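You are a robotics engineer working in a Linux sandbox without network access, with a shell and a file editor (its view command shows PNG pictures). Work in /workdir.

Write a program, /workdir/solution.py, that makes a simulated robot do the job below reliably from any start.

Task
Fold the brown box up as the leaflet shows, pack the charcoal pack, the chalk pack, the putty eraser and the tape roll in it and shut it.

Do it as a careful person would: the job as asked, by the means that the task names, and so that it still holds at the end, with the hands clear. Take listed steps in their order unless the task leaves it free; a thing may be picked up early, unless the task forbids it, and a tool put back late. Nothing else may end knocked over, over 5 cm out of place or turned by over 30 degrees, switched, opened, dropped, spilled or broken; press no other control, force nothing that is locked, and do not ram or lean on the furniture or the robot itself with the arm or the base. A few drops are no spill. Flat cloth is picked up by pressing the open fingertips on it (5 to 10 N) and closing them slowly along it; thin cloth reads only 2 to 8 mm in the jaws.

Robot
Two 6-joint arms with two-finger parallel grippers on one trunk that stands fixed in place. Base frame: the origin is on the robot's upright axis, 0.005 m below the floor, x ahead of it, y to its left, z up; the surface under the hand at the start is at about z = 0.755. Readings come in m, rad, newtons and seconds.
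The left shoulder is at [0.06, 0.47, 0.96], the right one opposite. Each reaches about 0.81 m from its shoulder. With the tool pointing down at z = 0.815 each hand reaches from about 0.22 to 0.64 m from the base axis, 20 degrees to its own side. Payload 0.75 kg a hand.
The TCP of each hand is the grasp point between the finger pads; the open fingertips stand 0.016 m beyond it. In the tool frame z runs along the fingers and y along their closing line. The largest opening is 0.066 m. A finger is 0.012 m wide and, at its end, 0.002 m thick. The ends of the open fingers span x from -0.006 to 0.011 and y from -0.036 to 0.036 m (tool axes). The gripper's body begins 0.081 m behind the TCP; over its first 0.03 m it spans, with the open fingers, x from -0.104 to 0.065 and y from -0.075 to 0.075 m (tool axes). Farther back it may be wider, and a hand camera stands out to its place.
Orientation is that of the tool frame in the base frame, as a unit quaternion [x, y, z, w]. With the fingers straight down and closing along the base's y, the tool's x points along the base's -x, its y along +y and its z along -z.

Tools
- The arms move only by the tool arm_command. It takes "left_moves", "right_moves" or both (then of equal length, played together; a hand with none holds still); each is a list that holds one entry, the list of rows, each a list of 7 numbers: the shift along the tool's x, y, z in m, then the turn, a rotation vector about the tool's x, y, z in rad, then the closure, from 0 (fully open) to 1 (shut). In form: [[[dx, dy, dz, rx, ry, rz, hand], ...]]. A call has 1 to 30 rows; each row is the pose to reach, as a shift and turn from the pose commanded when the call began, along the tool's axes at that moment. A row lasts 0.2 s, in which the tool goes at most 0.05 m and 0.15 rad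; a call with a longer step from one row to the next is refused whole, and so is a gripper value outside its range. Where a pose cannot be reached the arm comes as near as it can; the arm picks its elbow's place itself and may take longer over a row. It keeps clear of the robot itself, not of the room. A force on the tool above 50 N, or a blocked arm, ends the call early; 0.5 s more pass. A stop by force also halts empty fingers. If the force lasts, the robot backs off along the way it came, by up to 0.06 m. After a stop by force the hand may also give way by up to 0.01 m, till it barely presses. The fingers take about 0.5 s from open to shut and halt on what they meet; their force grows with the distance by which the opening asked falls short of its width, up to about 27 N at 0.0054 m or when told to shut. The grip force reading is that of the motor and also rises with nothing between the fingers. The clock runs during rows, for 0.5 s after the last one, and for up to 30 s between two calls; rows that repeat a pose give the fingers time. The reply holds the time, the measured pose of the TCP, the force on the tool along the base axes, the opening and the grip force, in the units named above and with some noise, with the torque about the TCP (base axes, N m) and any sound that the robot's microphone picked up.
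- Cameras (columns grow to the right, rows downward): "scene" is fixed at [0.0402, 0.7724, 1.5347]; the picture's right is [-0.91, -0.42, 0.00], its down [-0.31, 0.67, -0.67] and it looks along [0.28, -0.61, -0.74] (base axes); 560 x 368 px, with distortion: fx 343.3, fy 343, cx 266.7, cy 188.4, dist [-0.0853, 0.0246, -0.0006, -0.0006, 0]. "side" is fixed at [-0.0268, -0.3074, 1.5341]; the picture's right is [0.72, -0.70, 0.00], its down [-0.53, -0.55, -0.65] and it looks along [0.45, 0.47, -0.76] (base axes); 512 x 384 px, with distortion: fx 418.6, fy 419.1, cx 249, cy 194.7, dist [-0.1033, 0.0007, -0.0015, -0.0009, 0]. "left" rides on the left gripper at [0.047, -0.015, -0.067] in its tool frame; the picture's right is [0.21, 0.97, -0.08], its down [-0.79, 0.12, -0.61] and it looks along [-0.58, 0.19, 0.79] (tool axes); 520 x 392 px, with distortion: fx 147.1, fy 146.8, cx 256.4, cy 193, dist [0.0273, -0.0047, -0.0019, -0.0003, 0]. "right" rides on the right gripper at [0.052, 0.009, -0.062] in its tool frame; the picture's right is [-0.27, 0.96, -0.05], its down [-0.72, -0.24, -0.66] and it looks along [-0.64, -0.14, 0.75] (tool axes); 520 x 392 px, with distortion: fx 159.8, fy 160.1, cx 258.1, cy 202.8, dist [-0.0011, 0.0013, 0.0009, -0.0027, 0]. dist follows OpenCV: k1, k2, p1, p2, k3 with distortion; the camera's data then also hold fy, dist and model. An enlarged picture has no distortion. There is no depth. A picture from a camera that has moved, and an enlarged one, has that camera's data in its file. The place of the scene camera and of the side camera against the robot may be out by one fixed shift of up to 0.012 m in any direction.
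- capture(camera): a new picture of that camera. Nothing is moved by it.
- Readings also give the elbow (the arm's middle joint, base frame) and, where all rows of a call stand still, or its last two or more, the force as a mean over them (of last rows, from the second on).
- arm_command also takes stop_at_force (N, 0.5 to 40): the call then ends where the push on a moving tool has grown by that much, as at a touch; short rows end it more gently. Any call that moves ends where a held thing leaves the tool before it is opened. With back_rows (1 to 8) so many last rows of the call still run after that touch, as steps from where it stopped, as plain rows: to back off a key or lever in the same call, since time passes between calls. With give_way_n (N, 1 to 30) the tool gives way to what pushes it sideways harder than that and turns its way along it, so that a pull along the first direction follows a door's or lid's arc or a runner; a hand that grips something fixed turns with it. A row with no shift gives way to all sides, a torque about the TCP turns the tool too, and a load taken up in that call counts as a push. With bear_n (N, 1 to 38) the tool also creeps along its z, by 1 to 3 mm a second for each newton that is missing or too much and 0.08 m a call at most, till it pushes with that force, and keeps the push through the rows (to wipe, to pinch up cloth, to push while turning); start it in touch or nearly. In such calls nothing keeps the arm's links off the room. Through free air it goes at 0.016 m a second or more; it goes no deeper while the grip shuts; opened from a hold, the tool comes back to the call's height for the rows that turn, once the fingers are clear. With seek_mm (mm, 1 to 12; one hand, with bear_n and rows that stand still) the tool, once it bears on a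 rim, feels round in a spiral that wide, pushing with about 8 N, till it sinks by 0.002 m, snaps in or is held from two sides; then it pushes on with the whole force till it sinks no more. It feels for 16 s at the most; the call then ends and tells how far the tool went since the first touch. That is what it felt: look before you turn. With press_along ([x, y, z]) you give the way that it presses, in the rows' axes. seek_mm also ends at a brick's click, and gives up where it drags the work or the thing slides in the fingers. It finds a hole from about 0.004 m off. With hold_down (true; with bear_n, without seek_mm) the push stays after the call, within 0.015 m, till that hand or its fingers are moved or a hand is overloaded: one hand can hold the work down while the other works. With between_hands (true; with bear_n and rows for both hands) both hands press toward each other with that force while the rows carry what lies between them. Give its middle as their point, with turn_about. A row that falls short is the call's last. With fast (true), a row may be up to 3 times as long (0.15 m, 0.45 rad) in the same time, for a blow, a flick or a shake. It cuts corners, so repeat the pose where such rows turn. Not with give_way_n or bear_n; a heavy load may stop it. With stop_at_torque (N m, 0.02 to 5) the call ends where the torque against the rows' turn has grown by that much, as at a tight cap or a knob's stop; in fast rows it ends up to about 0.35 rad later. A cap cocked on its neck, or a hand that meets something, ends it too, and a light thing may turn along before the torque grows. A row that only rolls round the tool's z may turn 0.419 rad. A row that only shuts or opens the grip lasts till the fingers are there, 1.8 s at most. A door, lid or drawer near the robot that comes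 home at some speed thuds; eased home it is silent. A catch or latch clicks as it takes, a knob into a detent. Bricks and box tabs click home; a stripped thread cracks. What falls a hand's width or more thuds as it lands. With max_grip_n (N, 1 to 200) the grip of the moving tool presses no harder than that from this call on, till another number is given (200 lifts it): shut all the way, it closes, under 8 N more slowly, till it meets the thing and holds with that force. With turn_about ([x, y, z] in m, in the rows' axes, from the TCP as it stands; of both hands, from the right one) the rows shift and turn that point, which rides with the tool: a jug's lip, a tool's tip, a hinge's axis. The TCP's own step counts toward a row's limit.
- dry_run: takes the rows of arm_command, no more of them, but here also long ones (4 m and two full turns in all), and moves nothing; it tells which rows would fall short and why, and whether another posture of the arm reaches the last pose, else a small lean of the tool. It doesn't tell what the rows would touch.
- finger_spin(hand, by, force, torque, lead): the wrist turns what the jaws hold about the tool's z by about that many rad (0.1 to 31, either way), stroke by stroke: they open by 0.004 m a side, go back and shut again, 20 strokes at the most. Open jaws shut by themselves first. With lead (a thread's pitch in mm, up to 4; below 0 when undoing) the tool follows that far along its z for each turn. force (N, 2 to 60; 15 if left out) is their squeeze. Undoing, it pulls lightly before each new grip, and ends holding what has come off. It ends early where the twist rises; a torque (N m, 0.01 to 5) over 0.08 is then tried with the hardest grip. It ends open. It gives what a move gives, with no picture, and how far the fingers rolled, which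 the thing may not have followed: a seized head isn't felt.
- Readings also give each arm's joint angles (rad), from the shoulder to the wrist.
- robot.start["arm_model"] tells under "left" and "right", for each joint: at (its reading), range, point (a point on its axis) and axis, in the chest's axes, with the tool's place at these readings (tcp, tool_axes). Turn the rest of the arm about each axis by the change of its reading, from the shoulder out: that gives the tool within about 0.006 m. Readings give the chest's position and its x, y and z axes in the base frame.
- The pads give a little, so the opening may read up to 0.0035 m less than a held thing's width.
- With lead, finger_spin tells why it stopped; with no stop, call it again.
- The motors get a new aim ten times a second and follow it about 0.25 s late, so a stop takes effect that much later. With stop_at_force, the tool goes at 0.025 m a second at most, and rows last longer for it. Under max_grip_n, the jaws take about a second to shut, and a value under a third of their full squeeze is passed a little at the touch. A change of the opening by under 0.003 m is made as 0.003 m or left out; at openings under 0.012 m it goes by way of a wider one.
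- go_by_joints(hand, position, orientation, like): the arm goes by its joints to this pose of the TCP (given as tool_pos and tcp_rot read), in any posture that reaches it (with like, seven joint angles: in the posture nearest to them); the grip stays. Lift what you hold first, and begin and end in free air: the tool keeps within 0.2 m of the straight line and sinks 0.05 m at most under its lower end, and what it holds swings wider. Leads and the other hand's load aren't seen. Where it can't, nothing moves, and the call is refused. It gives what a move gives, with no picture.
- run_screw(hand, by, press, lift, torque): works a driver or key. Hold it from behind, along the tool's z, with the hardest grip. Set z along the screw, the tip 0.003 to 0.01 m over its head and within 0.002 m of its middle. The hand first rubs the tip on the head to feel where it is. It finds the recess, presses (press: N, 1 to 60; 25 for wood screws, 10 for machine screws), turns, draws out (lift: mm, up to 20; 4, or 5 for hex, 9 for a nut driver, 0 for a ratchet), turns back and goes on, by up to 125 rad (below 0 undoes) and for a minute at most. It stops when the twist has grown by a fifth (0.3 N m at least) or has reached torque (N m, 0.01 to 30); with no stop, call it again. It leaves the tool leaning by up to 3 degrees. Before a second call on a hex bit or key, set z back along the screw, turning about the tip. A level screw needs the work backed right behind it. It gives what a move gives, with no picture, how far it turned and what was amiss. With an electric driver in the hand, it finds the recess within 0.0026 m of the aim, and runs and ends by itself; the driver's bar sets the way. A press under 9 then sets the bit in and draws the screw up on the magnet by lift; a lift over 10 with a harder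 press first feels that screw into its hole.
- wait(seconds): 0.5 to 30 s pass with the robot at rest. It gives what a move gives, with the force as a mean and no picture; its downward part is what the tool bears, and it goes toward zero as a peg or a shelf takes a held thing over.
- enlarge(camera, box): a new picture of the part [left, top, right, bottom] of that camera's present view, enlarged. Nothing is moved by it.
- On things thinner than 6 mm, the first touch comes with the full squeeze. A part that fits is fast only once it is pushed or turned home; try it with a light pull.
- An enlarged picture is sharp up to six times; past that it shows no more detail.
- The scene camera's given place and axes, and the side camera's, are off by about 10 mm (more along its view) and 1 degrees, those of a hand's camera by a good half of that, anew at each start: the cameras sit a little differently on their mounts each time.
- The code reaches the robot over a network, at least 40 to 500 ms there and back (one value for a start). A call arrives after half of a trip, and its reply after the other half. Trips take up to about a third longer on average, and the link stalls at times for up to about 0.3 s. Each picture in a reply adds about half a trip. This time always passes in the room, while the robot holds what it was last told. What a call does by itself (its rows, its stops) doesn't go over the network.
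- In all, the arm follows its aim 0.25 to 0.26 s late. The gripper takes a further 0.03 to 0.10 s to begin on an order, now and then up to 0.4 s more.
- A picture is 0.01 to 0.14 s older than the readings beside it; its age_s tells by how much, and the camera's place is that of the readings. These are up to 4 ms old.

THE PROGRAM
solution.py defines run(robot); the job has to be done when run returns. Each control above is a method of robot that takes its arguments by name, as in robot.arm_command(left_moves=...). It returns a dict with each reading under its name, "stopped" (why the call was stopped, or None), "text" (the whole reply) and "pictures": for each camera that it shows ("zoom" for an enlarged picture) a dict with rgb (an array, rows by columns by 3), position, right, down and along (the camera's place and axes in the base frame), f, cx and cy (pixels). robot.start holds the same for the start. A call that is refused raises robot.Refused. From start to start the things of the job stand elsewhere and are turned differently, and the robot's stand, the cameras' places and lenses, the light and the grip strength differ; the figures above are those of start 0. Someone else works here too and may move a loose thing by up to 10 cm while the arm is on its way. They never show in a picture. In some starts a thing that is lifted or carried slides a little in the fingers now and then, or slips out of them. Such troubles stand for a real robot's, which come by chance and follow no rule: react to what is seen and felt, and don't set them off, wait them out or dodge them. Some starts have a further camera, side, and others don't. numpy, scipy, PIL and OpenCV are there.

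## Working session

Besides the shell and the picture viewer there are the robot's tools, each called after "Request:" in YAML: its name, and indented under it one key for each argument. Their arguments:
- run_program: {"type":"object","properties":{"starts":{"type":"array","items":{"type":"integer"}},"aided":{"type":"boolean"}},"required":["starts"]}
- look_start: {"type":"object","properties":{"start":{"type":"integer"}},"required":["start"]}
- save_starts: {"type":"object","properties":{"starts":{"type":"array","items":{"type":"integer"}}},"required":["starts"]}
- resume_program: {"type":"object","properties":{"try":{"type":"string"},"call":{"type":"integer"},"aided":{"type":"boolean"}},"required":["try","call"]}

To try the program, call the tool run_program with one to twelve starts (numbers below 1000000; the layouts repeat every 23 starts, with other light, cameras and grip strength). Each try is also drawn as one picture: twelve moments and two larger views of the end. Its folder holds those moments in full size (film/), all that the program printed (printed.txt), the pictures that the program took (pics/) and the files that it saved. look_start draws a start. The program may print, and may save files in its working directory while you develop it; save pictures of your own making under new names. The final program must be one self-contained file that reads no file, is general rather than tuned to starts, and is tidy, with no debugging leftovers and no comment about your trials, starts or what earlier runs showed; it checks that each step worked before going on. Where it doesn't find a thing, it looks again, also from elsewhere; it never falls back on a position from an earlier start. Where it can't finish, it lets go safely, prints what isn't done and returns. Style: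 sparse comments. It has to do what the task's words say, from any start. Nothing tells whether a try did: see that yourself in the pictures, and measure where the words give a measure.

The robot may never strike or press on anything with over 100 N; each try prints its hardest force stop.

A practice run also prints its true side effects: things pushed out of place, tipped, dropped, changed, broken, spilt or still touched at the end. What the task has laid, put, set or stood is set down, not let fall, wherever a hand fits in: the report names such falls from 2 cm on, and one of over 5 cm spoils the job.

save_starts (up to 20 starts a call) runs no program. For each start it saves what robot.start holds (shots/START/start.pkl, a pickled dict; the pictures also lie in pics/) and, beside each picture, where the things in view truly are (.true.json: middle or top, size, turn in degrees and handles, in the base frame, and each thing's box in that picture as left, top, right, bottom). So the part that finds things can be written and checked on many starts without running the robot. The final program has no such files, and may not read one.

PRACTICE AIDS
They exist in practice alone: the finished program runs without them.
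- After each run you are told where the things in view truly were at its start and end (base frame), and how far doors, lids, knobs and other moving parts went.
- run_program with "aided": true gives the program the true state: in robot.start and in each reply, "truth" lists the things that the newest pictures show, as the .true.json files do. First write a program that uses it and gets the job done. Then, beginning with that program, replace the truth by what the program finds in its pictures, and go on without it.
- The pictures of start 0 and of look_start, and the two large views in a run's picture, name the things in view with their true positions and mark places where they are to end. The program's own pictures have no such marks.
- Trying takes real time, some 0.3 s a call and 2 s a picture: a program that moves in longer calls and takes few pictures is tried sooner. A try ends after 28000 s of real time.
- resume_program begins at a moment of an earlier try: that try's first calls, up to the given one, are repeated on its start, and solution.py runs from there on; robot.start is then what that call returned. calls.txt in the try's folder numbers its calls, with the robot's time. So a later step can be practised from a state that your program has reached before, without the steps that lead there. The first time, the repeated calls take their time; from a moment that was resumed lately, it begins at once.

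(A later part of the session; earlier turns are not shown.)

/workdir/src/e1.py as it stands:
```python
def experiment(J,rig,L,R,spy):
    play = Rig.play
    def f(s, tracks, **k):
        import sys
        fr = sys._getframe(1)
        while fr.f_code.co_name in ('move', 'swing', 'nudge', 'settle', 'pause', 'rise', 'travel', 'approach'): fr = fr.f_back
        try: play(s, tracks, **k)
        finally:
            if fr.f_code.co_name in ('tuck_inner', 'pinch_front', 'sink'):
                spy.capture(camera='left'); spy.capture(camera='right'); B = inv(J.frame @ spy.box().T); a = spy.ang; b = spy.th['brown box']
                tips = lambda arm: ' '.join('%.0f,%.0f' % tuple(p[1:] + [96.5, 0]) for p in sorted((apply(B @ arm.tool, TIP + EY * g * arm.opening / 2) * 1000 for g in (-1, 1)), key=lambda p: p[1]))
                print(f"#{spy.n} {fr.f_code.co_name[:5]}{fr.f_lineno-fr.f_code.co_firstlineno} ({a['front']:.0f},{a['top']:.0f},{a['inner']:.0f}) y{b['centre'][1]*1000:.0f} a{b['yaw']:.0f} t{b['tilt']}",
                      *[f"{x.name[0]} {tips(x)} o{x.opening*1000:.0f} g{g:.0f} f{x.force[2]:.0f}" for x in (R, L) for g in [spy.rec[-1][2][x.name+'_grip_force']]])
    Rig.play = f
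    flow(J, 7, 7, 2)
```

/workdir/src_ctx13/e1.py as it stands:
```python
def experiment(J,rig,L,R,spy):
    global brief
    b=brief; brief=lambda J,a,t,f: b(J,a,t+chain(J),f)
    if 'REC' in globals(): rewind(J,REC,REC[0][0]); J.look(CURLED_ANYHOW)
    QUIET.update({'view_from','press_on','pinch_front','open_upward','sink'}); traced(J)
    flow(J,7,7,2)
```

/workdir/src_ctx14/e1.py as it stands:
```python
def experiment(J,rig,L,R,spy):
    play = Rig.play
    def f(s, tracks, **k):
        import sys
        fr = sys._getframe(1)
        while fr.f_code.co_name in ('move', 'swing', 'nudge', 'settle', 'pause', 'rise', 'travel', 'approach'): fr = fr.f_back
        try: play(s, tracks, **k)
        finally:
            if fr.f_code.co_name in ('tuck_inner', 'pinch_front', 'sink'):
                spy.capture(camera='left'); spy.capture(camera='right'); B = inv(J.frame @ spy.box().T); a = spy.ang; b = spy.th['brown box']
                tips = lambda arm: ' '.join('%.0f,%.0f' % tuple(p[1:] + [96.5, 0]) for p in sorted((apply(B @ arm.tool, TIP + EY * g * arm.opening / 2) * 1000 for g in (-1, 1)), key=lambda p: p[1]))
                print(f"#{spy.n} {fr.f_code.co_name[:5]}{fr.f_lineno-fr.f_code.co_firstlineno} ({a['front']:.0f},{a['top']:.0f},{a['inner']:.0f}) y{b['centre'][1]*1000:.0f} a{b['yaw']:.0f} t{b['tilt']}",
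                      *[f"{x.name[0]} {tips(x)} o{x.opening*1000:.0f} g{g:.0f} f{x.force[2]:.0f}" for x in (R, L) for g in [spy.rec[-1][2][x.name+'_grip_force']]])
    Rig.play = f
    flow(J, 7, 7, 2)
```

```bash
cd /workdir && cat src/watch.py src/main.py && python3 build.py src/e1.py 'runs/095_start207/ck_06.txt'
```

```text
WORK_PLACE = np.array([0.45, 0.18, 0.753])
FRONT_STATION = (0.405, 0.235)
LID_STATION = (0.40, 0.11)
PACK_STATION = (0.39, 0.01)
FREE_DEPTH = 0.37
HAND_CAMERA = np.array([50, 0, -65]) * MM


class Stance:
    """Hand poses across a crease: x into the parent panel, z up from it (mm), roll toward the parent (degrees)."""

    def __init__(self, name, along, flip, tilt):
        self.name, self.along, self.flip, self.tilt = name, along, flip, tilt

    def at(self, box, x, z, roll, gap, finger=1):
        R = rot(EY * roll * DEG) @ rot(EX * self.tilt * DEG) @ np.c_[self.flip * EY, self.flip * EX, -EZ]
        tip = TIP + (EY * finger * self.flip * gap / 2 - EX * 8.5 * np.sign(self.tilt * self.flip)) * MM
        return box.crease(self.name, self.along) @ pose(R, np.array([x, 0, z]) * MM - R @ tip)

    def gripping(self, box, radius, angle, lag=3):
        return self.at(box, -radius * math.cos(angle * DEG), radius * math.sin(angle * DEG), angle + lag - 90, 0)


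def stances(name, places, tilts=(0, 10, -10, 20, -20, 30, -30)):
    return [(abs(along - places[0]) / 300 + abs(tilt) / 60, Stance(name, along, flip, tilt))
            for along in places for flip in (1, -1) for tilt in tilts]


def endwise(box, name, along, end, radius, angle, flip):
    """Hand pose that holds a panel by one end, the fingers lying along the crease."""
    R = rot(EY * angle * DEG)
    y, z = flip * R[:, 2], -end * EY
    tool = np.c_[np.cross(y, z), y, z]
    return box.crease(name, along) @ pose(tool, -R[:, 0] * radius * MM - tool @ TIP)


class Watcher(Mover):
    """Keeps track of the box and the things."""

    def __init__(self, robot):
        super().__init__(robot)
        self.fixed = {n: View(p, np.zeros(6)) for n, p in robot.start['pictures'].items() if n in ('scene', 'side')}
        self.box, self.edge, self.wish = Box(pose(None, WORK_PLACE)), None, FRONT_STATION

    def at(self, u, v, w=0):
        return apply(self.box.T, np.array([u, v, w]) * MM)

    def way(self, u, v, w=0):
        return self.box.T[:3, :3] @ [u, v, w]

    def blockers(self):
        return np.vstack([self.left.blockers(), self.right.blockers()])

    def snapshot(self, arm):
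        return View(self.rig.robot.capture(camera=arm.name)['pictures'][arm.name], arm.mount, arm, self.blockers())

    def overviews(self, centre, radius):
        views = []
        for name, cam in self.fixed.items():
            size = np.array(cam.rgb.shape[1::-1])
            middle = np.clip(cam.project(centre), 20, size - 20)
            half = radius / np.linalg.norm(centre - cam.T[:3, 3]) * cam.focal * [1, 0.8]
            window = np.r_[np.maximum(middle - half, 0), np.minimum(middle + half, size)].astype(int).tolist()
            views.append(View(self.rig.robot.enlarge(camera=name, box=window)['pictures']['zoom'], cam.mount, None, self.blockers()))
        return views

    def view_from(self, arm, target, bearing, distance=0.22, slant=25):
        """Takes a hand picture of the target from about this bearing (degrees)."""
        def station(option):
            turn, slant, distance = option
            way = rot(EZ * (bearing + turn) * DEG) @ EX
            T = hand_pose(target, np.cross(way, EZ), way * (slant - 10) * DEG)
            eye = target + distance * (math.sin(slant * DEG) * way + math.cos(slant * DEG) * EZ)
            return [pose(T[:3, :3], eye - T[:3, :3] @ HAND_CAMERA)]

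        options = [(abs(turn) / 100 + abs(more) / 60 + 6 * far, (turn, slant + more, distance + far))
                   for turn in range(-180, 180, 20) for more in (0, -15, 15, 30) for far in (0, 0.05, 0.1, 0.18)]
        self.travel(arm, station(self.choose(arm, options, station, touching=False))[0], FULL_GAP)
        self.rig.refresh(arm)
        return self.snapshot(arm)

    def wake(self):
        for arm in (self.left, self.right):
            self.rig.anchor(arm, pose(np.diag([-1., 1, -1]), arm.read[:3, 3] + 0.01 * EZ))
            arm.relax()

    def find_box(self):
        """Looks for the box all over the table."""
        guess = self.box = Box(pose(None, [*WORK_PLACE[:2], self.box.T[2, 3]]), self.box.angles)
        self.park(self.right)
        for bearing, shift in ((180, 0), (120, 0.12), (200, -0.12)):
            views = [self.view_from(self.left, WORK_PLACE + (0.06 + shift) * EY, bearing, 0.42, 15)] + self.overviews(WORK_PLACE, 0.55)
            scores, boxes = zip(*[search(v, guess, (0.17, 0.28), 60 * DEG, 14 * MM) for v in views])
            if max(scores) > 0.55:
                self.box = boxes[0 if scores[0] > 0.55 else np.argmax(scores)]
                return views
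        raise Trouble('the box is not to be seen')

    def survey(self):
        """Calibrates cameras and arms on the flat blank, and finds what else is on the table."""
        for errors in [cam.mount for cam in self.fixed.values()] + [x for arm in (self.left, self.right) for x in (arm.mount, arm.offsets)]:
            errors[:] = 0
        views = self.find_box()
        for arm, stations in ((self.left, ((0, 150, 100, 25), (-90, 120, 170, 40), (80, 130, -130, 10), (90, -110, 140, 35), (-90, -110, 60, 15),
                                           (-100, 100, -100, 30), (0, -130, 100, -15), (0, 280, -150, 30))),
                              (self.right, ((-40, -140, -100, 45), (-90, -110, -170, 35), (0, -290, -60, 20),
                                            (40, -290, -150, 25), (-60, -290, 150, 10)))):
            views += [self.view_from(arm, self.at(u, v), bearing, 0.22, slant) for u, v, bearing, slant in stations]
            self.park(arm)
        views += [self.snapshot(self.right)] + self.overviews(self.at(0, 0), 0.4)
        self.box = calibrate(views, self.box)
        if np.mean([agreement([v], self.box) > 0.35 for v in views]) < 0.8:
            raise Trouble('the pictures of the box do not agree')
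        self.edge = find_table_edge(views, self.box)
        self.far_limit = max(self.far_limit, self.edge[0] + 0.2 * self.edge[1] + FREE_DEPTH)
        self.board = find_board(views, self.box)
        close = self.board_views(((-70, 0, -90), (70, 0, -110)))
        self.board = find_board(close + views[-6:], self.box)
        self.find_things(close + views[-3:])
        touches = []
        for arm, spots in ((self.right, ((-75, -150), (30, -150), (-75, -40))), (self.left, ((-75, -120), (75, -120), (75, 120), (-75, 120)))):
            for u, v in spots:
                options = [(abs(turn) / 900, self.leaning(arm, self.at(u, v, 1.5), turn)) for turn in (0, 90, -90)]
                for T in self.ranked(arm, options, lambda T: [T, raised(T, 50)], 0):
                    touches.append(self.touch(arm, T))
                    break
            self.park(arm)
        touched = self.box = calibrate(views, self.box, touches)
        self.look({})
        if np.linalg.norm((self.box.T - touched.T)[:3, 3]) > 25 * MM:
            raise Trouble('the box has moved')
        return views

    def look(self, creases, panels=None):
        """Measures the box's place and these creases (name: one or several likely angles, and by how much they may be out)."""
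        expected = {name: np.mean(angles) for name, (angles, _) in creases.items()}
        for bearings, enough in (((215, 125), 0.66), ((170, 80, 250), 0.6), ((215, 125), 0.5)):
            guess = self.box = self.box.bent(expected)
            target = np.mean([guess.point(k, *PANELS[k][3].mean(0) / MM) for k in panels or creases or ['base']], 0)
            views = [self.view_from(self.left, target, bearing) for bearing in bearings] + self.overviews(self.at(0, 50, 30), 0.28)
            self.box = track(views, guess, creases)
            share = agreement(views, self.box)
            if share > enough and np.linalg.norm((self.box.T - guess.T)[:3, 3]) < 0.05:
                return views
            if share < 0.5:
                self.find_box()
        raise Trouble('the box does not look as it should')

    def confirm(self, name, least, creases, panels=None):
        self.look(creases, panels)
        if self.box.angles[name] < least:
            raise Trouble('a fold springs back too far')

    def resting(self, thing):
        """Puts the thing at the height of what lies under it."""
        centre = thing.T[:3, 3]
        centre[2] = self.table + 4 * MM
        if self.board_distance([centre]) == 0:
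            centre[2] += 4 * MM
        elif panel_at(apply(inv(self.box.T), centre)[:2]) != 0:
            centre[2] -= 3 * MM
        centre[2] += thing.size[2] / 2 - 0.5 * MM
        return thing

    def find_things(self, views):
        step = 3 * MM
        points = grid((0.18, -0.42), (0.78, max(self.box.T[1, 3], 0.1) + 0.2), step, self.table + 24 * MM)
        flat = points.reshape(-1, 3)
        near = np.linalg.norm(flat - self.box.T[:3, 3], axis=1) < 0.24
        near |= self.board.distance(flat) < 0.13 if self.board else True
        allowed = (near & (flat[:, 0] > self.edge[0] + self.edge[1] * flat[:, 1])).reshape(points.shape[:2])
        self.things = {}
        for name in KINDS:
            for guess in islice(spot_thing(views, name, self.box, points, step, allowed), 3):
                thing, clearness = fit_thing(views, name, self.resting(guess), self.box)
                if clearness > 0.6:
                    self.things[name] = thing
                    break

    def board_views(self, stations):
        middle = self.board.T[:3, 3] if self.board else self.at(0, -250)
        views = [self.view_from(self.right, middle + np.array([x, y, 0]) * MM, bearing, 0.27, 20) for x, y, bearing in stations]
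        self.park(self.right)
        return views

    def look_for_things(self):
        self.park(self.right)
        views = self.look({})
        self.park(self.left)
        for stations in (((-70, 0, -90), (70, 0, -110)), ((-130, -70, -140), (130, -70, -150), (-130, 90, -60), (130, 90, -110))):
            views += self.board_views(stations)
            self.find_things(views)
            if len(self.things) == len(KINDS):
                return views
        raise Trouble('not to be seen: ' + ', '.join(KINDS.keys() - self.things.keys()))

    def station(self, wish):
        """The place nearest to the wished one where the box stands on the table, clear of the board."""
        P = apply(inv(self.box.T), placed(self.box.frames()[EDGE_PANEL], EDGE_POINT))[::4]
        self.wish, corners = wish, np.array([(-91.5, -96.5, 0), (-91.5, 96.5, 0)]) * MM
        options = [(x, y, yaw) for x in np.arange(-0.01, 0.12, 0.005) for y in np.arange(0, 0.25, 0.005) for yaw in (-5, 0, 5)]
        for x, y, yaw in sorted(options, key=lambda o: math.hypot(1.5 * o[0], o[1], 0.002 * o[2])):
            T = pose(rot(EZ * yaw * DEG), [wish[0] + x, wish[1] + y, self.box.T[2, 3]])
            near = apply(T, corners)
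            if (near[:, 0] - self.edge[0] - self.edge[1] * near[:, 1]).min() > 4 * MM and self.board_distance(apply(T, P)) > 22 * MM:
                return T
        return self.box.T

    def board_distance(self, points):
        return self.board.distance(points).min() if self.board else 1.0


class Job(Closer):
    def steps(self):
        """Each step of the leaflet: its name, how it is done, and the creases that it leaves in doubt if it fails."""
        yield 'finding the box', self.survey, None
        first = -1 if self.at(-114, 112)[0] > 0.315 else 1
        for name in (('side', first), ('side', -first)):
            yield 'raising the sides', partial(self.raise_side, name), {name: (40, 25)}
        for name in (('front ear', -1), ('front ear', 1)):
            yield 'turning the front ears in', partial(self.turn_ear, name), {name: (55, 30)}
        yield 'raising the front wall', self.raise_front, {'front': (30, 20), 'top': (5, 5)}
        yield 'folding the inner wall over', self.crease_inner, {'front': (range(33, 62, 7), 3), 'top': ((4, 14), 4), 'inner': (35, 15)}
        yield 'locking the front wall', self.lock_front, CURLED_ANYHOW
        for name in (('back ear', -1), ('back ear', 1)):
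            yield 'turning the back ears in', partial(self.turn_ear, name), {name: (55, 30)}
        yield 'raising the back wall', self.raise_back, {'back': (20, 14)}
        yield 'pressing the tabs home', partial(self.seat_tabs, self.right), {}
        for step, name in product((self.start_wing, self.fold_wing), (('wing', -1), ('wing', 1))):
            yield 'folding the lid wings in', partial(step, name), {'back': (28, 6), name: (50, 25)}
        yield 'folding the flap in', self.fold_flap, {'back': (28, 6), 'flap': (35, 25)}
        for count in range(1, len(KINDS) + 1):
            yield 'packing the things', partial(self.pack, count), {}
        yield 'shutting the lid', self.shut, None

    def set_down(self, arm):
        while arm.opening > 10 * MM and arm.error()[2] > -6 * MM and apply(arm.goal, arm.load)[:, 2].min() > self.table:
            self.rise(arm, -6)
        self.rig.move(arm, [arm.goal], min(1.2 * arm.opening, FULL_GAP), rest=3)
        arm.load = np.zeros((0, 3))

    def free_hand(self, arm):
        """Lets go and draws back slowly, as the fingers may be caught."""
        arm.relax()
        gap = min(arm.opening + (16 if len(arm.load) else 40) * MM, FULL_GAP) if arm.opening > 1 * MM else 0
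        with suppress(Trouble):
            if len(arm.load):
                self.set_down(arm)
            self.open_upward(arm, gap)
        for back in (45, 20, 0, 0):
            arm.relax()
            try:
                return self.rig.move(arm, [raised(arm.goal, 8), backed(raised(arm.goal, 60 - back), back)], gap, step=3 * MM)
            except Stopped:
                gap *= 0.8
            except OutOfReach:
                pass

    def stand_back(self):
        for arm in (self.right, self.left):
            arm.relax()
            if arm.tool[2, 3] < self.table + 0.28:
                self.free_hand(arm)
        self.park(self.right)
        self.park(self.left)

    def persist(self, step, doubts, tries=6):
        cramped = False
        for attempt in range(tries):
            try:
                if attempt:
                    self.stand_back()
                if attempt and doubts is not None:
                    self.look(doubts)
                if cramped and min(self.box.angles['side', side] for side in (-1, 1)) > 60:
                    self.bring_to(self.wish + self.chance.normal(0, (0.008, 0.025)) * (attempt > 1), 0)
                return step()
            except (Trouble, self.rig.robot.Refused) as trouble:
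                cramped = isinstance(trouble, OutOfReach)
                if attempt == tries - 1:
                    raise


def run(robot):
    job, task = Job(robot), 'starting'
    try:
        job.wake()
        for task, step, doubts in job.steps():
            job.persist(step, doubts)
    except (Trouble, robot.Refused) as trouble:
        print(f'Not done: {task} and the steps after it ({trouble}).')
    with suppress(Trouble, robot.Refused):
        job.stand_back()
```

Request:
resume_program:
  try: "095_start207"
  call: 346
  aided: true

```text
start 207: the program ran to its end; ended at 990 s after 96 calls; force stops 0; side effects: none; picture: runs/100_start207/film.png
truly, at the start (base frame, m): brown box middle [0.468, 0.219, 0.756], turned 13.0 degrees; charcoal pack middle [0.326, -0.111, 0.771], turned 107.0 degrees; brown box inside top [0.468, 0.221, 0.758], turned 13.0 degrees; chalk pack middle [0.409, -0.101, 0.771], turned 160.0 degrees; putty eraser middle [0.484, -0.08, 0.771], turned 111.0 degrees; tape roll middle [0.576, -0.013, 0.771], turned -128.0 degrees; brown box left side middle [0.357, 0.193, 0.756], turned to 0.0 degrees (shut 90.0, open 0.0); brown box left front ear middle [0.386, 0.074, 0.756], turned to -0.0 degrees (shut 90.0, open 0.0); narrow green board middle [0.447, -0.073, 0.758], turned 108.0 degrees; brown box left back ear middle [0.33, 0.308, 0.756], turned to 0.0 degrees (shut 90.0, open 0.0); brown box front wall middle [0.496, 0.103, 0.756], turned to -0.0 degrees (shut 90.0, open 0.0); brown box wall top middle [0.502, 0.078, 0.756], turned to -0.0 degrees (shut 90.0, open 0.0); brown box inner wall middle [0.508, 0.053, 0.756], turned to 0.0 degrees (shut 90.0, open 0.0); red drape middle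 [0.419, -0.323, 0.773], its own corners [[0.386, -0.309, 0.755], [0.342, -0.379, 0.772], [0.495, -0.379, 0.755], [0.438, -0.234, 0.755]], 28% lying open; brown box back wall middle [0.44, 0.335, 0.756], turned to -0.0 degrees (shut 90.0, open 0.0); brown box right side middle [0.579, 0.246, 0.756], turned to 0.0 degrees (shut 90.0, open 0.0)
truly, at the end (base frame, m): brown box middle [0.38, 0.222, 0.756], turned 5.0 degrees; charcoal pack middle [0.326, -0.111, 0.771], turned 107.0 degrees; brown box inside top [0.38, 0.224, 0.758], turned 5.0 degrees; chalk pack middle [0.409, -0.101, 0.771], turned 160.0 degrees; putty eraser middle [0.484, -0.08, 0.771], turned 111.0 degrees; tape roll middle [0.576, -0.013, 0.771], turned -128.0 degrees; brown box wall top middle [0.388, 0.129, 0.801], turned to 90.7 degrees (shut 90.0, open 0.0); brown box inner wall middle [0.388, 0.133, 0.779], turned to 88.4 degrees (shut 90.0, open 0.0); brown box front wall middle [0.388, 0.126, 0.779], turned to 89.4 degrees (shut 90.0, open 0.0); brown box left front ear middle [0.325, 0.124, 0.779], turned to 89.6 degrees (shut 90.0, open 0.0); brown box right front ear middle [0.451, 0.135, 0.779], turned to 89.6 degrees (shut 90.0, open 0.0); brown box left side middle [0.289, 0.215, 0.779], turned to 89.4 degrees (shut 90.0, open 0.0); brown box right side middle [0.472, 0.23, 0.779], turned to 89.4 degrees (shut 90.0, open 0.0); brown box left back ear middle [0.279, 0.333, 0.779], turned to -1.1 degrees (shut 90.0, open 0.0); brown box back wall middle [0.37, 0.341, 0.756], turned to -0.1 degrees (shut 90.0, open 0.0); brown box right back ear middle [0.462, 0.348, 0.779], turned to -1.1 degrees (shut 90.0, open 0.0)
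truly, parts that move: brown box left side turns from 90 (shut) to 0 (open) degrees: 0 at the start, 0 to 89.6 on the way, 89.4 at the end; brown box left front ear turns from 90 (shut) to 0 (open) degrees: -0 at the start, -0 to 90.3 on the way, 89.6 at the end; brown box left back ear turns from 90 (shut) to 0 (open) degrees: 0 at the start, -1.2 to 0 on the way, -1.1 at the end; brown box front wall turns from 90 (shut) to 0 (open) degrees: -0 at the start, -0 to 90.6 on the way, 89.4 at the end; brown box wall top turns from 90 (shut) to 0 (open) degrees: -0 at the start, -0 to 92.2 on the way, 90.7 at the end; brown box inner wall turns from 90 (shut) to 0 (open) degrees: 0 at the start, 0 to 132.5 on the way, 88.4 at the end; brown box back wall turns from 90 (shut) to 0 (open) degrees: -0 at the start, -0.8 to -0 on the way, -0.1 at the end; brown box right side turns from 90 (shut) to 0 (open) degrees: 0 at the start, 0 to 89.6 on the way, 89.4 at the end
```

```bash
cd /workdir && cut -c1-170 runs/100_start207/printed.txt | head -60; cat src/see.py | sed -n 1,236p
```

```text
TOUCH_SPREAD = 0.5 * MM


def pick(edges, which):
    return Edges(*(a[which] for a in edges))


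def shifted(T, x):
    return pose(rot(x[3:]) @ T[:3, :3], T[:3, 3] + x[:3])


class View(Camera):
    def __init__(self, picture, mount, arm=None, blockers=()):
        super().__init__(picture)
        self.given, self.mount, self.arm, self.blockers = self.T, mount, arm, blockers
        self.q = arm.q.copy() if arm else None
        self.slack = np.zeros(6)
        self.place()

    def place(self):
        self.T = (self.arm.correction(self.q) if self.arm else pose()) @ self.given @ small(self.mount) @ small(self.slack)
        return self.T

    def sees(self, points):
        eye = self.T[:3, 3]
        ways, free = units(points - eye), self.inside(self.project(points))
        for *centre, radius in self.blockers:
            offset = centre - eye
            if offset @ self.T[:3, 2] > radius:
                free &= ways @ offset < math.sqrt(offset @ offset - radius ** 2)
        return free

    def responses(self, edges, reach):
        """Strength of a card edge at each pixel step along the normals, and whether the colours there suit one."""
        spots = edges.px[:, None] + np.arange(-reach - 5, reach + 6)[None, :, None] * edges.normal[:, None]
        log = sample(self.log, spots)
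        red, blue, warmth = log[..., 0], np.exp(log[..., 2]), log[..., 0] - log[..., 2]
        rise = (blue[:, 6:-4] - blue[:, 4:-6]) / np.maximum(blue[:, 7:-3], blue[:, 3:-7])
        cools = np.maximum(warmth[:, :-10], warmth[:, 3:-7]) - warmth[:, 7:-3] > 0.1
        lit = red > np.where(warmth > 0.45, math.log(25), math.log(85))
        backed = edges.backed[:, None]
        strength = np.where(backed, np.abs(red[:, 6:-4] - red[:, 4:-6]), rise)
        return strength, lit[:, :-10] & self.inside(spots[:, 5:-5], 4) & (strength > 0.06) & np.where(backed, lit[:, 10:], cools)

    def match(self, edges, reach):
        if len(edges.px) == 0:
            return edges
        g, ok = self.responses(edges, reach)
        ok[:, [0, -1]] = False
        ok[:, 1:-1] &= (g[:, 1:-1] >= g[:, :-2]) & (g[:, 1:-1] > g[:, 2:])
        score = ok * np.minimum(g, 0.15) * np.exp(-0.5 * (np.arange(-reach, reach + 1) / reach) ** 2)
        i = np.flatnonzero(ok.any(1))
        j = score[i].argmax(1)
        a, b, c = g[i, j - 1], g[i, j], g[i, j + 1]
        shift = j - reach + 0.5 * (a - c) / np.minimum(a - 2 * b + c, -1e-6)
        return pick(edges, i)._replace(px=edges.px[i] + shift[:, None] * edges.normal[i])


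def search(view, box, span, turn, step):
    """Tries shifts and turns of the box for the strongest card-to-table contrast along its outline."""
    _, _, P, across, _, backed = box.rims(view.T[:3, 3], slice(None, None, 6))
    centre = box.T[:3, 3]
    P, across = P[~backed] - centre, across[~backed] * max(0.7 * step, 3 * MM)
    xs, ys = (np.arange(-round(s / step), round(s / step) + 1) * step for s in span)
    shifts = np.stack(np.meshgrid(xs, ys, [0.0]), -1).reshape(-1, 1, 3)
    warmth, best = view.log[..., 0] - view.log[..., 2], (-1.0, box)
    for yaw in np.arange(-round(turn / step / 4), round(turn / step / 4) + 1) * step * 4:
        px = view.project(np.vstack([P - across, P + across]) @ rot(EZ * yaw).T + centre + shifts)
        inner, outer = np.split(np.where(view.inside(px), sample(warmth, px), np.nan), 2, 1)
        score = np.nan_to_num(np.clip((inner - outer) / 0.15, -1, 1)).mean(1)
        if score.max() > best[0]:
            best = score.max(), Box(shifted(box.T, np.r_[shifts[score.argmax(), 0], 0, 0, yaw]), box.angles)
    return best


def adjust(views, matches, shape, unknowns, reach, touches=(), rounds=3):
    """Gauss-Newton on matched edge points. unknowns: (array, spread) pairs on which shape() and the views' places depend."""
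    sigma = np.concatenate([s for _, s in unknowns])
    starts = np.cumsum([0] + [len(s) for _, s in unknowns])

    def twists(place, arrays):
        base, out = np.linalg.inv(place()), np.zeros(place().shape[:-2] + (6, len(sigma)))
        for (x, _), first in zip(unknowns, starts):
            for k in range(len(x) if any(x is a for a in arrays) else 0):
                x[k] += 1e-6
                D = place() @ base / 1e-6
                x[k] -= 1e-6
                out[..., first + k] = np.concatenate([D[..., :3, 3], D[..., [2, 0, 1], [1, 2, 0]]], -1)
        place()
        return out

    owned = [[v.slack, v.mount] + ([v.arm.offsets] if v.arm else []) for v in views]
    shaping = [x for x, _ in unknowns if not any(x is a for own in owned for a in own)]
    for _ in range(rounds):
        H = np.diag(sigma ** -2.0)
        b = np.concatenate([x for x, _ in unknowns]) / sigma ** 2
        frames, moves = shape().frames(), twists(lambda: shape().frames(), shaping)
        for view, own, m in zip(views, owned, matches):
            if len(m.px) < 8:
                continue
            P = placed(frames[m.part], m.local)
            px = view.project(P)
            r = np.sum((px - m.px) * m.normal, 1)
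            g = np.stack([np.sum((view.project(P + 1e-6 * e) - px) * m.normal, 1) for e in np.eye(3)], 1) / 1e-6
            J = np.einsum('ni,nik->nk', np.c_[g, np.cross(P, g)], (moves - twists(view.place, own))[m.part])
            w = np.where(m.backed, 0.25, 1) / (1 + (4 * r / reach) ** 2) / max(4, min(reach, 10) ** 2 / 2)
            H += J.T @ (J * w[:, None])
            b += J.T @ (w * r)
        for arm, q, read in touches:
            P = apply(arm.correction(q), read)
            J = np.r_[EZ, np.cross(P, EZ)] @ (twists(lambda: arm.correction(q), [arm.offsets]) - moves[0]) / TOUCH_SPREAD
            H += np.outer(J, J)
            b += J * (P[2] - frames[0, 2, 3] - HALF_CARD) / TOUCH_SPREAD
        for (x, _), step in zip(unknowns, np.split(np.linalg.solve(H, b), starts[1:-1])):
            x -= step
        for view in views:
            view.place()


def outline(view, box):
    edges = box.contour(view)
    return pick(edges, ~edges.backed)


def lone_match(view, box):
    """Finds the flat blank's outline in one picture whose place is only roughly known."""
    _, seen = search(view, box, (0.08, 0.08), 10 * DEG, 8 * MM)
    move = np.zeros(6)

    def shape():
        return Box(shifted(seen.T, move))

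    for reach in (14, 9, 6, 4):
        match = view.match(outline(view, shape()), reach)
        adjust([view], [match], shape, [(move, np.array([.015, .015, .015, .05, .05, .05]))], reach)
    match = view.match(outline(view, shape()), 2)
    return pick(match, slice(None if len(match.px) > 60 else 0))


def calibrate(views, box, touches=()):
    """Fits joint offsets, camera mounts and the blank's pose to all pictures and touches of the flat blank."""
    move = np.zeros(6)

    def shape():
        return Box(shifted(box.T, move))

    unknowns = [(move, np.array([.04, .04, .012, 1e-6, 1e-6, .1]))]
    for v in views:
        if v.arm:
            unknowns += [(v.slack, np.repeat([0.6 * MM, 0.004], 3)), (v.mount, np.repeat([4 * MM, 0.007], 3)),
                         (v.arm.offsets, np.array([.01, .01, .012, .03, .03, .04]))]
        else:
            unknowns += [(v.mount, np.array([.008, .008, .014, .014, .014, .014]))]
    unknowns = list({id(x): (x, s) for x, s in unknowns}.values())
    if not touches:
        matches = [lone_match(v, box) for v in views]
        for reach in (200, 30, 8):
            adjust(views, matches, shape, unknowns, reach)
    for reach in (6, 4, 3):
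        adjust(views, [v.match(outline(v, shape()), reach) for v in views], shape, unknowns, reach, touches)
    return shape()


def carried_by(name):
    def above(n):
        return n is not None and (n == name or above(PANELS[n][0]))
    return np.array([above(n) for n in NAMES])


CARRIED = {name: carried_by(name) for name in NAMES}


def support(views, box, chosen):
    """How well the pictures bear out the chosen edge points: about +1 for each that is found, less for the others."""
    total = 0.0
    for view in views:
        edges = box.contour(view, chosen)
        if len(edges.px):
            g, ok = view.responses(edges, 1)
            total += np.sum(((np.minimum(g, 0.2) * ok).max(1) / 0.2 - 0.15) * np.where(edges.backed, 0.5, 1))
    return total


def scan(views, box, name, spread):
    chosen = np.flatnonzero(CARRIED[name][EDGE_PANEL])
    chosen = chosen[::1 + len(chosen) // 120]
    steps = np.arange(-3 * spread, 3 * spread + 1, 0.8 if name in ('back', 'lid') else 2.5)
    options = [(box.bent({name: box.angles[name] + d}), (d / spread) ** 2) for d in steps if -8 < box.angles[name] + d < 175]
    return max(options, key=lambda o: support(views, o[0], chosen) - o[1])[0]


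def refine(views, box, creases, reaches, drift=(8 * MM, 0.05), trusted=slice(None)):
    """Fits the box's place on the table and the named creases (name: spread in degrees) to the pictures."""
    move, bend = np.zeros(3), np.zeros(len(creases))

    def shape():
        return Box(shifted(box.T, np.r_[move[:2], 0, 0, 0, move[2]]), box.angles | {k: box.angles[k] + d / DEG for k, d in zip(creases, bend)})

    unknowns = [(move, np.array(drift)[[0, 0, 1]]), (bend, np.array(list(creases.values())) * DEG)]
    unknowns += [(v.slack, np.repeat([0.6 * MM, 0.004] if v.arm else [0.4 * MM, 0.0005], 3)) for v in views]
    for reach in reaches:
        edges = [shape().contour(v, trusted) for v in views]
        adjust(views, [v.match(pick(e, ~e.backed | (reach < 5)), reach) for v, e in zip(views, edges)], shape, unknowns, reach)
    return shape()


def agreement(views, box, chosen=slice(None)):
    """The share of the outline, where in sight and not in the dark, that the pictures show where the box is thought to be."""
    found = expected = 0
    for view in views:
        edges = box.contour(view, chosen)
        edges = pick(edges, ~edges.backed & view.sees(placed(box.frames()[edges.part], edges.local)))
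        if len(edges.px):
            edges = pick(edges, sample(view.log[..., 0], edges.px - 4 * edges.normal) > math.log(65))
        found, expected = found + len(view.match(edges, 2).px), expected + len(edges.px)
    return found / max(expected, 30)


def track(views, box, creases):
    trusted = ~np.any([CARRIED[k] for k in creases] + [np.zeros(len(NAMES))], 0)[EDGE_PANEL]
    guesses = [box] + [search(v, box, (0.024, 0.024), 8 * DEG, 6 * MM)[1] for v in views[:1]]
    found = max((refine(views, g, {}, (12, 7, 4), trusted=trusted) for g in guesses), key=lambda b: agreement(views, b, trusted))
    if agreement(views, found, trusted) < 0.5:
        guesses = [search(v, box, (0.12, 0.12), 40 * DEG, 10 * MM)[1] for v in views]
        found = max([found] + [refine(views, g, {}, (12, 7, 4), trusted=trusted) for g in guesses], key=lambda b: agreement(views, b, trusted))
    several = {name: angles for name, (angles, _) in creases.items() if np.ndim(angles)}
    spreads = {name: spread for name, (_, spread) in creases.items()}
    if several:
        name = list(creases)[len(several)]
        guesses = [scan(views, found.bent(dict(zip(several, angles))), name, spreads[name]) for angles in product(*several.values())]
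        found = max(guesses, key=lambda b: support(views, b, ~trusted))
    for name, spread in spreads.items():
        found = scan(views, found, name, spread)
    return refine(views, found, spreads, (6, 4, 3), (3 * MM, 0.02))
```

```bash
cd /workdir && ls runs/100_start207 | head -20; cut -c1-170 runs/100_start207/log.txt | head -50; cat off.py; cat t16.py
```

```text
calls.txt
ck_07.txt
ck_end.txt
film
film.png
log.txt
look0442.pkl
pics
printed.txt
rec.pkl
solution.py
#356 tuck_3 (47,10,59) y232 a4 t0 r -74,49 -36,103 o66 g0 f7 l 137,1 137,1 o0 g6 f20
#359 tuck_4 (47,10,59) y232 a4 t0 r -25,16 13,70 o66 g0 f8 l 137,1 137,1 o0 g6 f20
#362 tuck_6 (84,10,59) y232 a4 t0 r -2,26 36,80 o66 g1 f8 l 137,1 137,1 o0 g6 f20
#365 tuck_7 (81,12,72) y232 a4 t0 r -3,27 23,62 o44 g2 f8 l 137,1 137,1 o0 g6 f20
#368 tuck_8 (85,15,102) y232 a4 t0 r -1,19 23,46 o36 g9 f9 l 137,1 137,1 o0 g6 f21
  #369 ! stopped in row 2 (right hand): the held thing left the tool; the commanded pose is now the measured one
#372 sink4 (88,19,120) y230 a4 t0 r -3,11 21,36 o35 g7 f10 l 137,1 137,1 o0 g6 f22
#375 tuck_11 (88,19,123) y226 a5 t0 r 0,6 24,31 o34 g4 f10 l 142,70 142,70 o0 g6 f-10
#378 pinch4 (88,19,123) y225 a5 t0 r 1,6 25,31 o34 g4 f10 l -5,71 42,83 o48 g0 f1
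#381 pinch4 (88,19,123) y225 a5 t0 r 1,6 25,31 o34 g4 f10 l -6,55 41,67 o48 g0 f5
#384 pinch4 (88,19,123) y225 a5 t0 r 1,6 25,31 o34 g4 f9 l -4,54 42,66 o48 g0 f1
#387 pinch4 (88,19,123) y225 a5 t0 r 1,6 25,31 o34 g4 f10 l -7,55 40,67 o48 g0 f0
#390 pinch4 (88,19,123) y225 a5 t0 r 1,6 25,31 o34 g4 f10 l -6,56 41,68 o48 g0 f-4
#393 pinch4 (88,19,123) y225 a5 t0 r 1,6 25,31 o34 g5 f10 l -5,53 42,65 o48 g0 f4
#396 pinch7 (88,19,123) y225 a5 t0 r 1,6 25,31 o34 g4 f10 l -12,25 35,37 o48 g0 f5
#399 pinch8 (89,19,124) y224 a4 t0 r 1,6 24,30 o34 g5 f10 l -3,16 25,23 o28 g0 f4
#402 pinch12 (90,20,132) y225 a5 t3 r 0,-1 24,24 o34 g4 f9 l -2,10 19,15 o22 g6 f-4
  #403 ! stopped in row 2 (right hand): the held thing left the tool; the commanded pose is now the measured one
#408 pinch15 (90,22,132) y228 a4 t0 r -47,52 -16,85 o45 g0 f-9 l -1,16 19,20 o20 g6 f-2
#411 pinch12 (91,41,128) y227 a4 t0 r -46,51 -15,84 o45 g0 f-9 l -1,14 13,16 o14 g13 f-3
#414 pinch12 (91,58,121) y227 a5 t0 r -45,51 -14,84 o45 g0 f-9 l -1,14 7,14 o8 g19 f-6
#417 pinch20 (91,59,120) y227 a5 t0 r -45,52 -14,85 o45 g0 f-10 l -2,15 7,15 o9 g8 f-1
  #426 ! heard: click, click
#442 LOOK [388,220] 5 d[1,0] a0.93 front=89(+0) top=91(-6) inner=88(+8)
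CHECKPOINT 07 call 442
CHECKPOINT end call 442
# offline helpers: load a checkpoint without the robot
import pickle, json, glob, os, sys
exec(''.join(open(f'/workdir/src/{p.strip()}.py').read() for p in open('/workdir/src/ORDER')))
import builtins
_p=print
exec(open('/workdir/src/dev.py').read())
print=builtins.print
np.set_printoptions(suppress=True, linewidth=200, precision=3)
def load(pat):
    b,n=open(sorted(glob.glob(pat))[-1]).read().split()
    return Packer.unpack(pickle.loads(zlib.decompress(base64.b64decode(b))))
class Fake:
    """perfect robot for planning tests"""
    class Refused(Exception): pass
    def __init__(s,J): s.J=J; s.n=0; s.rows=0; s.last={}
    def state(s): return ''
    def reply(s):
        s.n+=1; r={'text':'click','stopped':None}
        for a in s.J.rig.arms.values():
            q=(a.aim-a.offsets) if a.aim is not None else a.q; T=a.kin.forward(q); n=a.name
            r[n+'_tcp_rot']=Rotation.from_matrix(T[:3,:3]).as_quat(); r[n+'_tool_pos']=T[:3,3]; r[n+'_joint angles']=np.insert(q,2,0)
            r[n+'_opening']=s.opening(a); r[n+'_ft_force']=[0,0,0]; r[n+'_grip_force']=0
        s.last=r
        return r
    def opening(s,a):
        f=sys._getframe()
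        while f:
            if f.f_code.co_name in ('lever','pry'): return 0.0385
            if f.f_code.co_name=='lock_front': return max(a.gap,0.0095)
            if f.f_code.co_name=='transfer': return max(a.gap,f.f_locals['width'])
            f=f.f_back
        return max(a.gap,0.0025)
    def arm_command(s,**k):
        for a in s.J.rig.arms.values():
            if a.name+'_moves' in k: a.gap=(1-k[a.name+'_moves'][0][-1][6])*FULL_GAP
        s.rows+=len((k.get('left_moves') or k.get('right_moves'))[0]); return s.reply()
    def wait(s,**k): return s.reply()
    def go_by_joints(s,**k): return s.reply()
def offline(pat):
    J=load(pat); J.rig.robot=Fake(J); Job.look=fake_look
    return J
def show(J,arm,tag=''):
    T=inv(J.box.T)@arm.goal
    print(tag,arm.name,'tip',np.round(apply(T,TIP)*1000),'z',T[:3,2].round(2),'x',T[:3,0].round(2),'q',arm.aim.round(2),'clear',round(J.clearance_test(arm,True)(arm.aim,arm.gap)*1000))
def verbose():
    ap=Mover.approach
    def f(J,arm,*a,**k): ap(J,arm,*a,**k); show(J,arm,sys._getframe(1).f_code.co_name)
    Mover.approach=f

def fake_look(J,creases,target=None):
    global track,agreement
    ag=agreement; agreement=lambda *a:1; keep=track; track=lambda v,b,c:b; Job.snapshot=lambda *a:None; Job.overviews=lambda *a:[]
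    try: real_look(J,creases,target)
    finally: track=keep; agreement=ag
def layout(n):
    s=pickle.load(open(f'/workdir/shots/{n}/start.pkl','rb')); th={}
    for f in glob.glob(f'/workdir/shots/{n}/pics/*.true.json'):
        for t in json.load(open(f))['things']: th[t['name']]=t
    class R: start=s
    J=Job(R); J.rig.robot=Fake(J); Job.look=fake_look; d=pickle.load(open('/workdir/layouts.pkl','rb'))[n]
    J.box=Box(d['T']); J.board=Thing(*d['board']); J.edge=d['edge']; J.far_limit=max(0.63,J.edge[0]+0.2*J.edge[1]+FREE_DEPTH); J.rig.robot.th=th
    b=th['brown box']; J.frame=d['T']@inv(pose(rot(EZ*b['yaw']*DEG),b['centre'])); true_things(J)
    J.wake(); J.park(J.right); J.park(J.left)
    return J
def why(J,arm,poses,gap=FULL_GAP,**k):
    c=J.clearance_test(arm,True,**k); out=[]
    for T in poses:
        q=arm.kin.inverse(T)
        out.append('none' if q is None else f"m{arm.kin.margin(T):.2f}(j{np.argmin(np.minimum(q-arm.kin.low,arm.kin.high-q))}) c{c(q,gap)*1000:.0f}")
    return ' | '.join(out)
def picture(d,n):
    calls=[int(l.split()[0]) for l in open(d+'/calls.txt') if re.search('capture|enlarge',l)]
    pics=sorted((f for f in glob.glob(d+'/pics/*.png') if not os.path.basename(f).startswith('000_')),key=lambda f:int(os.path.basename(f).split('_')[0]))
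    f=pics[calls.index(n)]; p=json.load(open(f[:-3]+'json')); p['rgb']=np.array(Image.open(f).convert('RGB')); return p,f.split('_')[-1][:-4]
# t16.py RUN call... : montage of the pictures taken at these calls
exec(open('off.py').read())
d=glob.glob('runs/'+sys.argv[1])[0]; ims=[cv2.resize(picture(d,int(n))[0]['rgb'],(520,392)) for n in sys.argv[2:]]
if len(ims)%2: ims.append(0*ims[0])
Image.fromarray(np.vstack([np.hstack(ims[i:i+2]) for i in range(0,len(ims),2)])).save('v/m.png')
```

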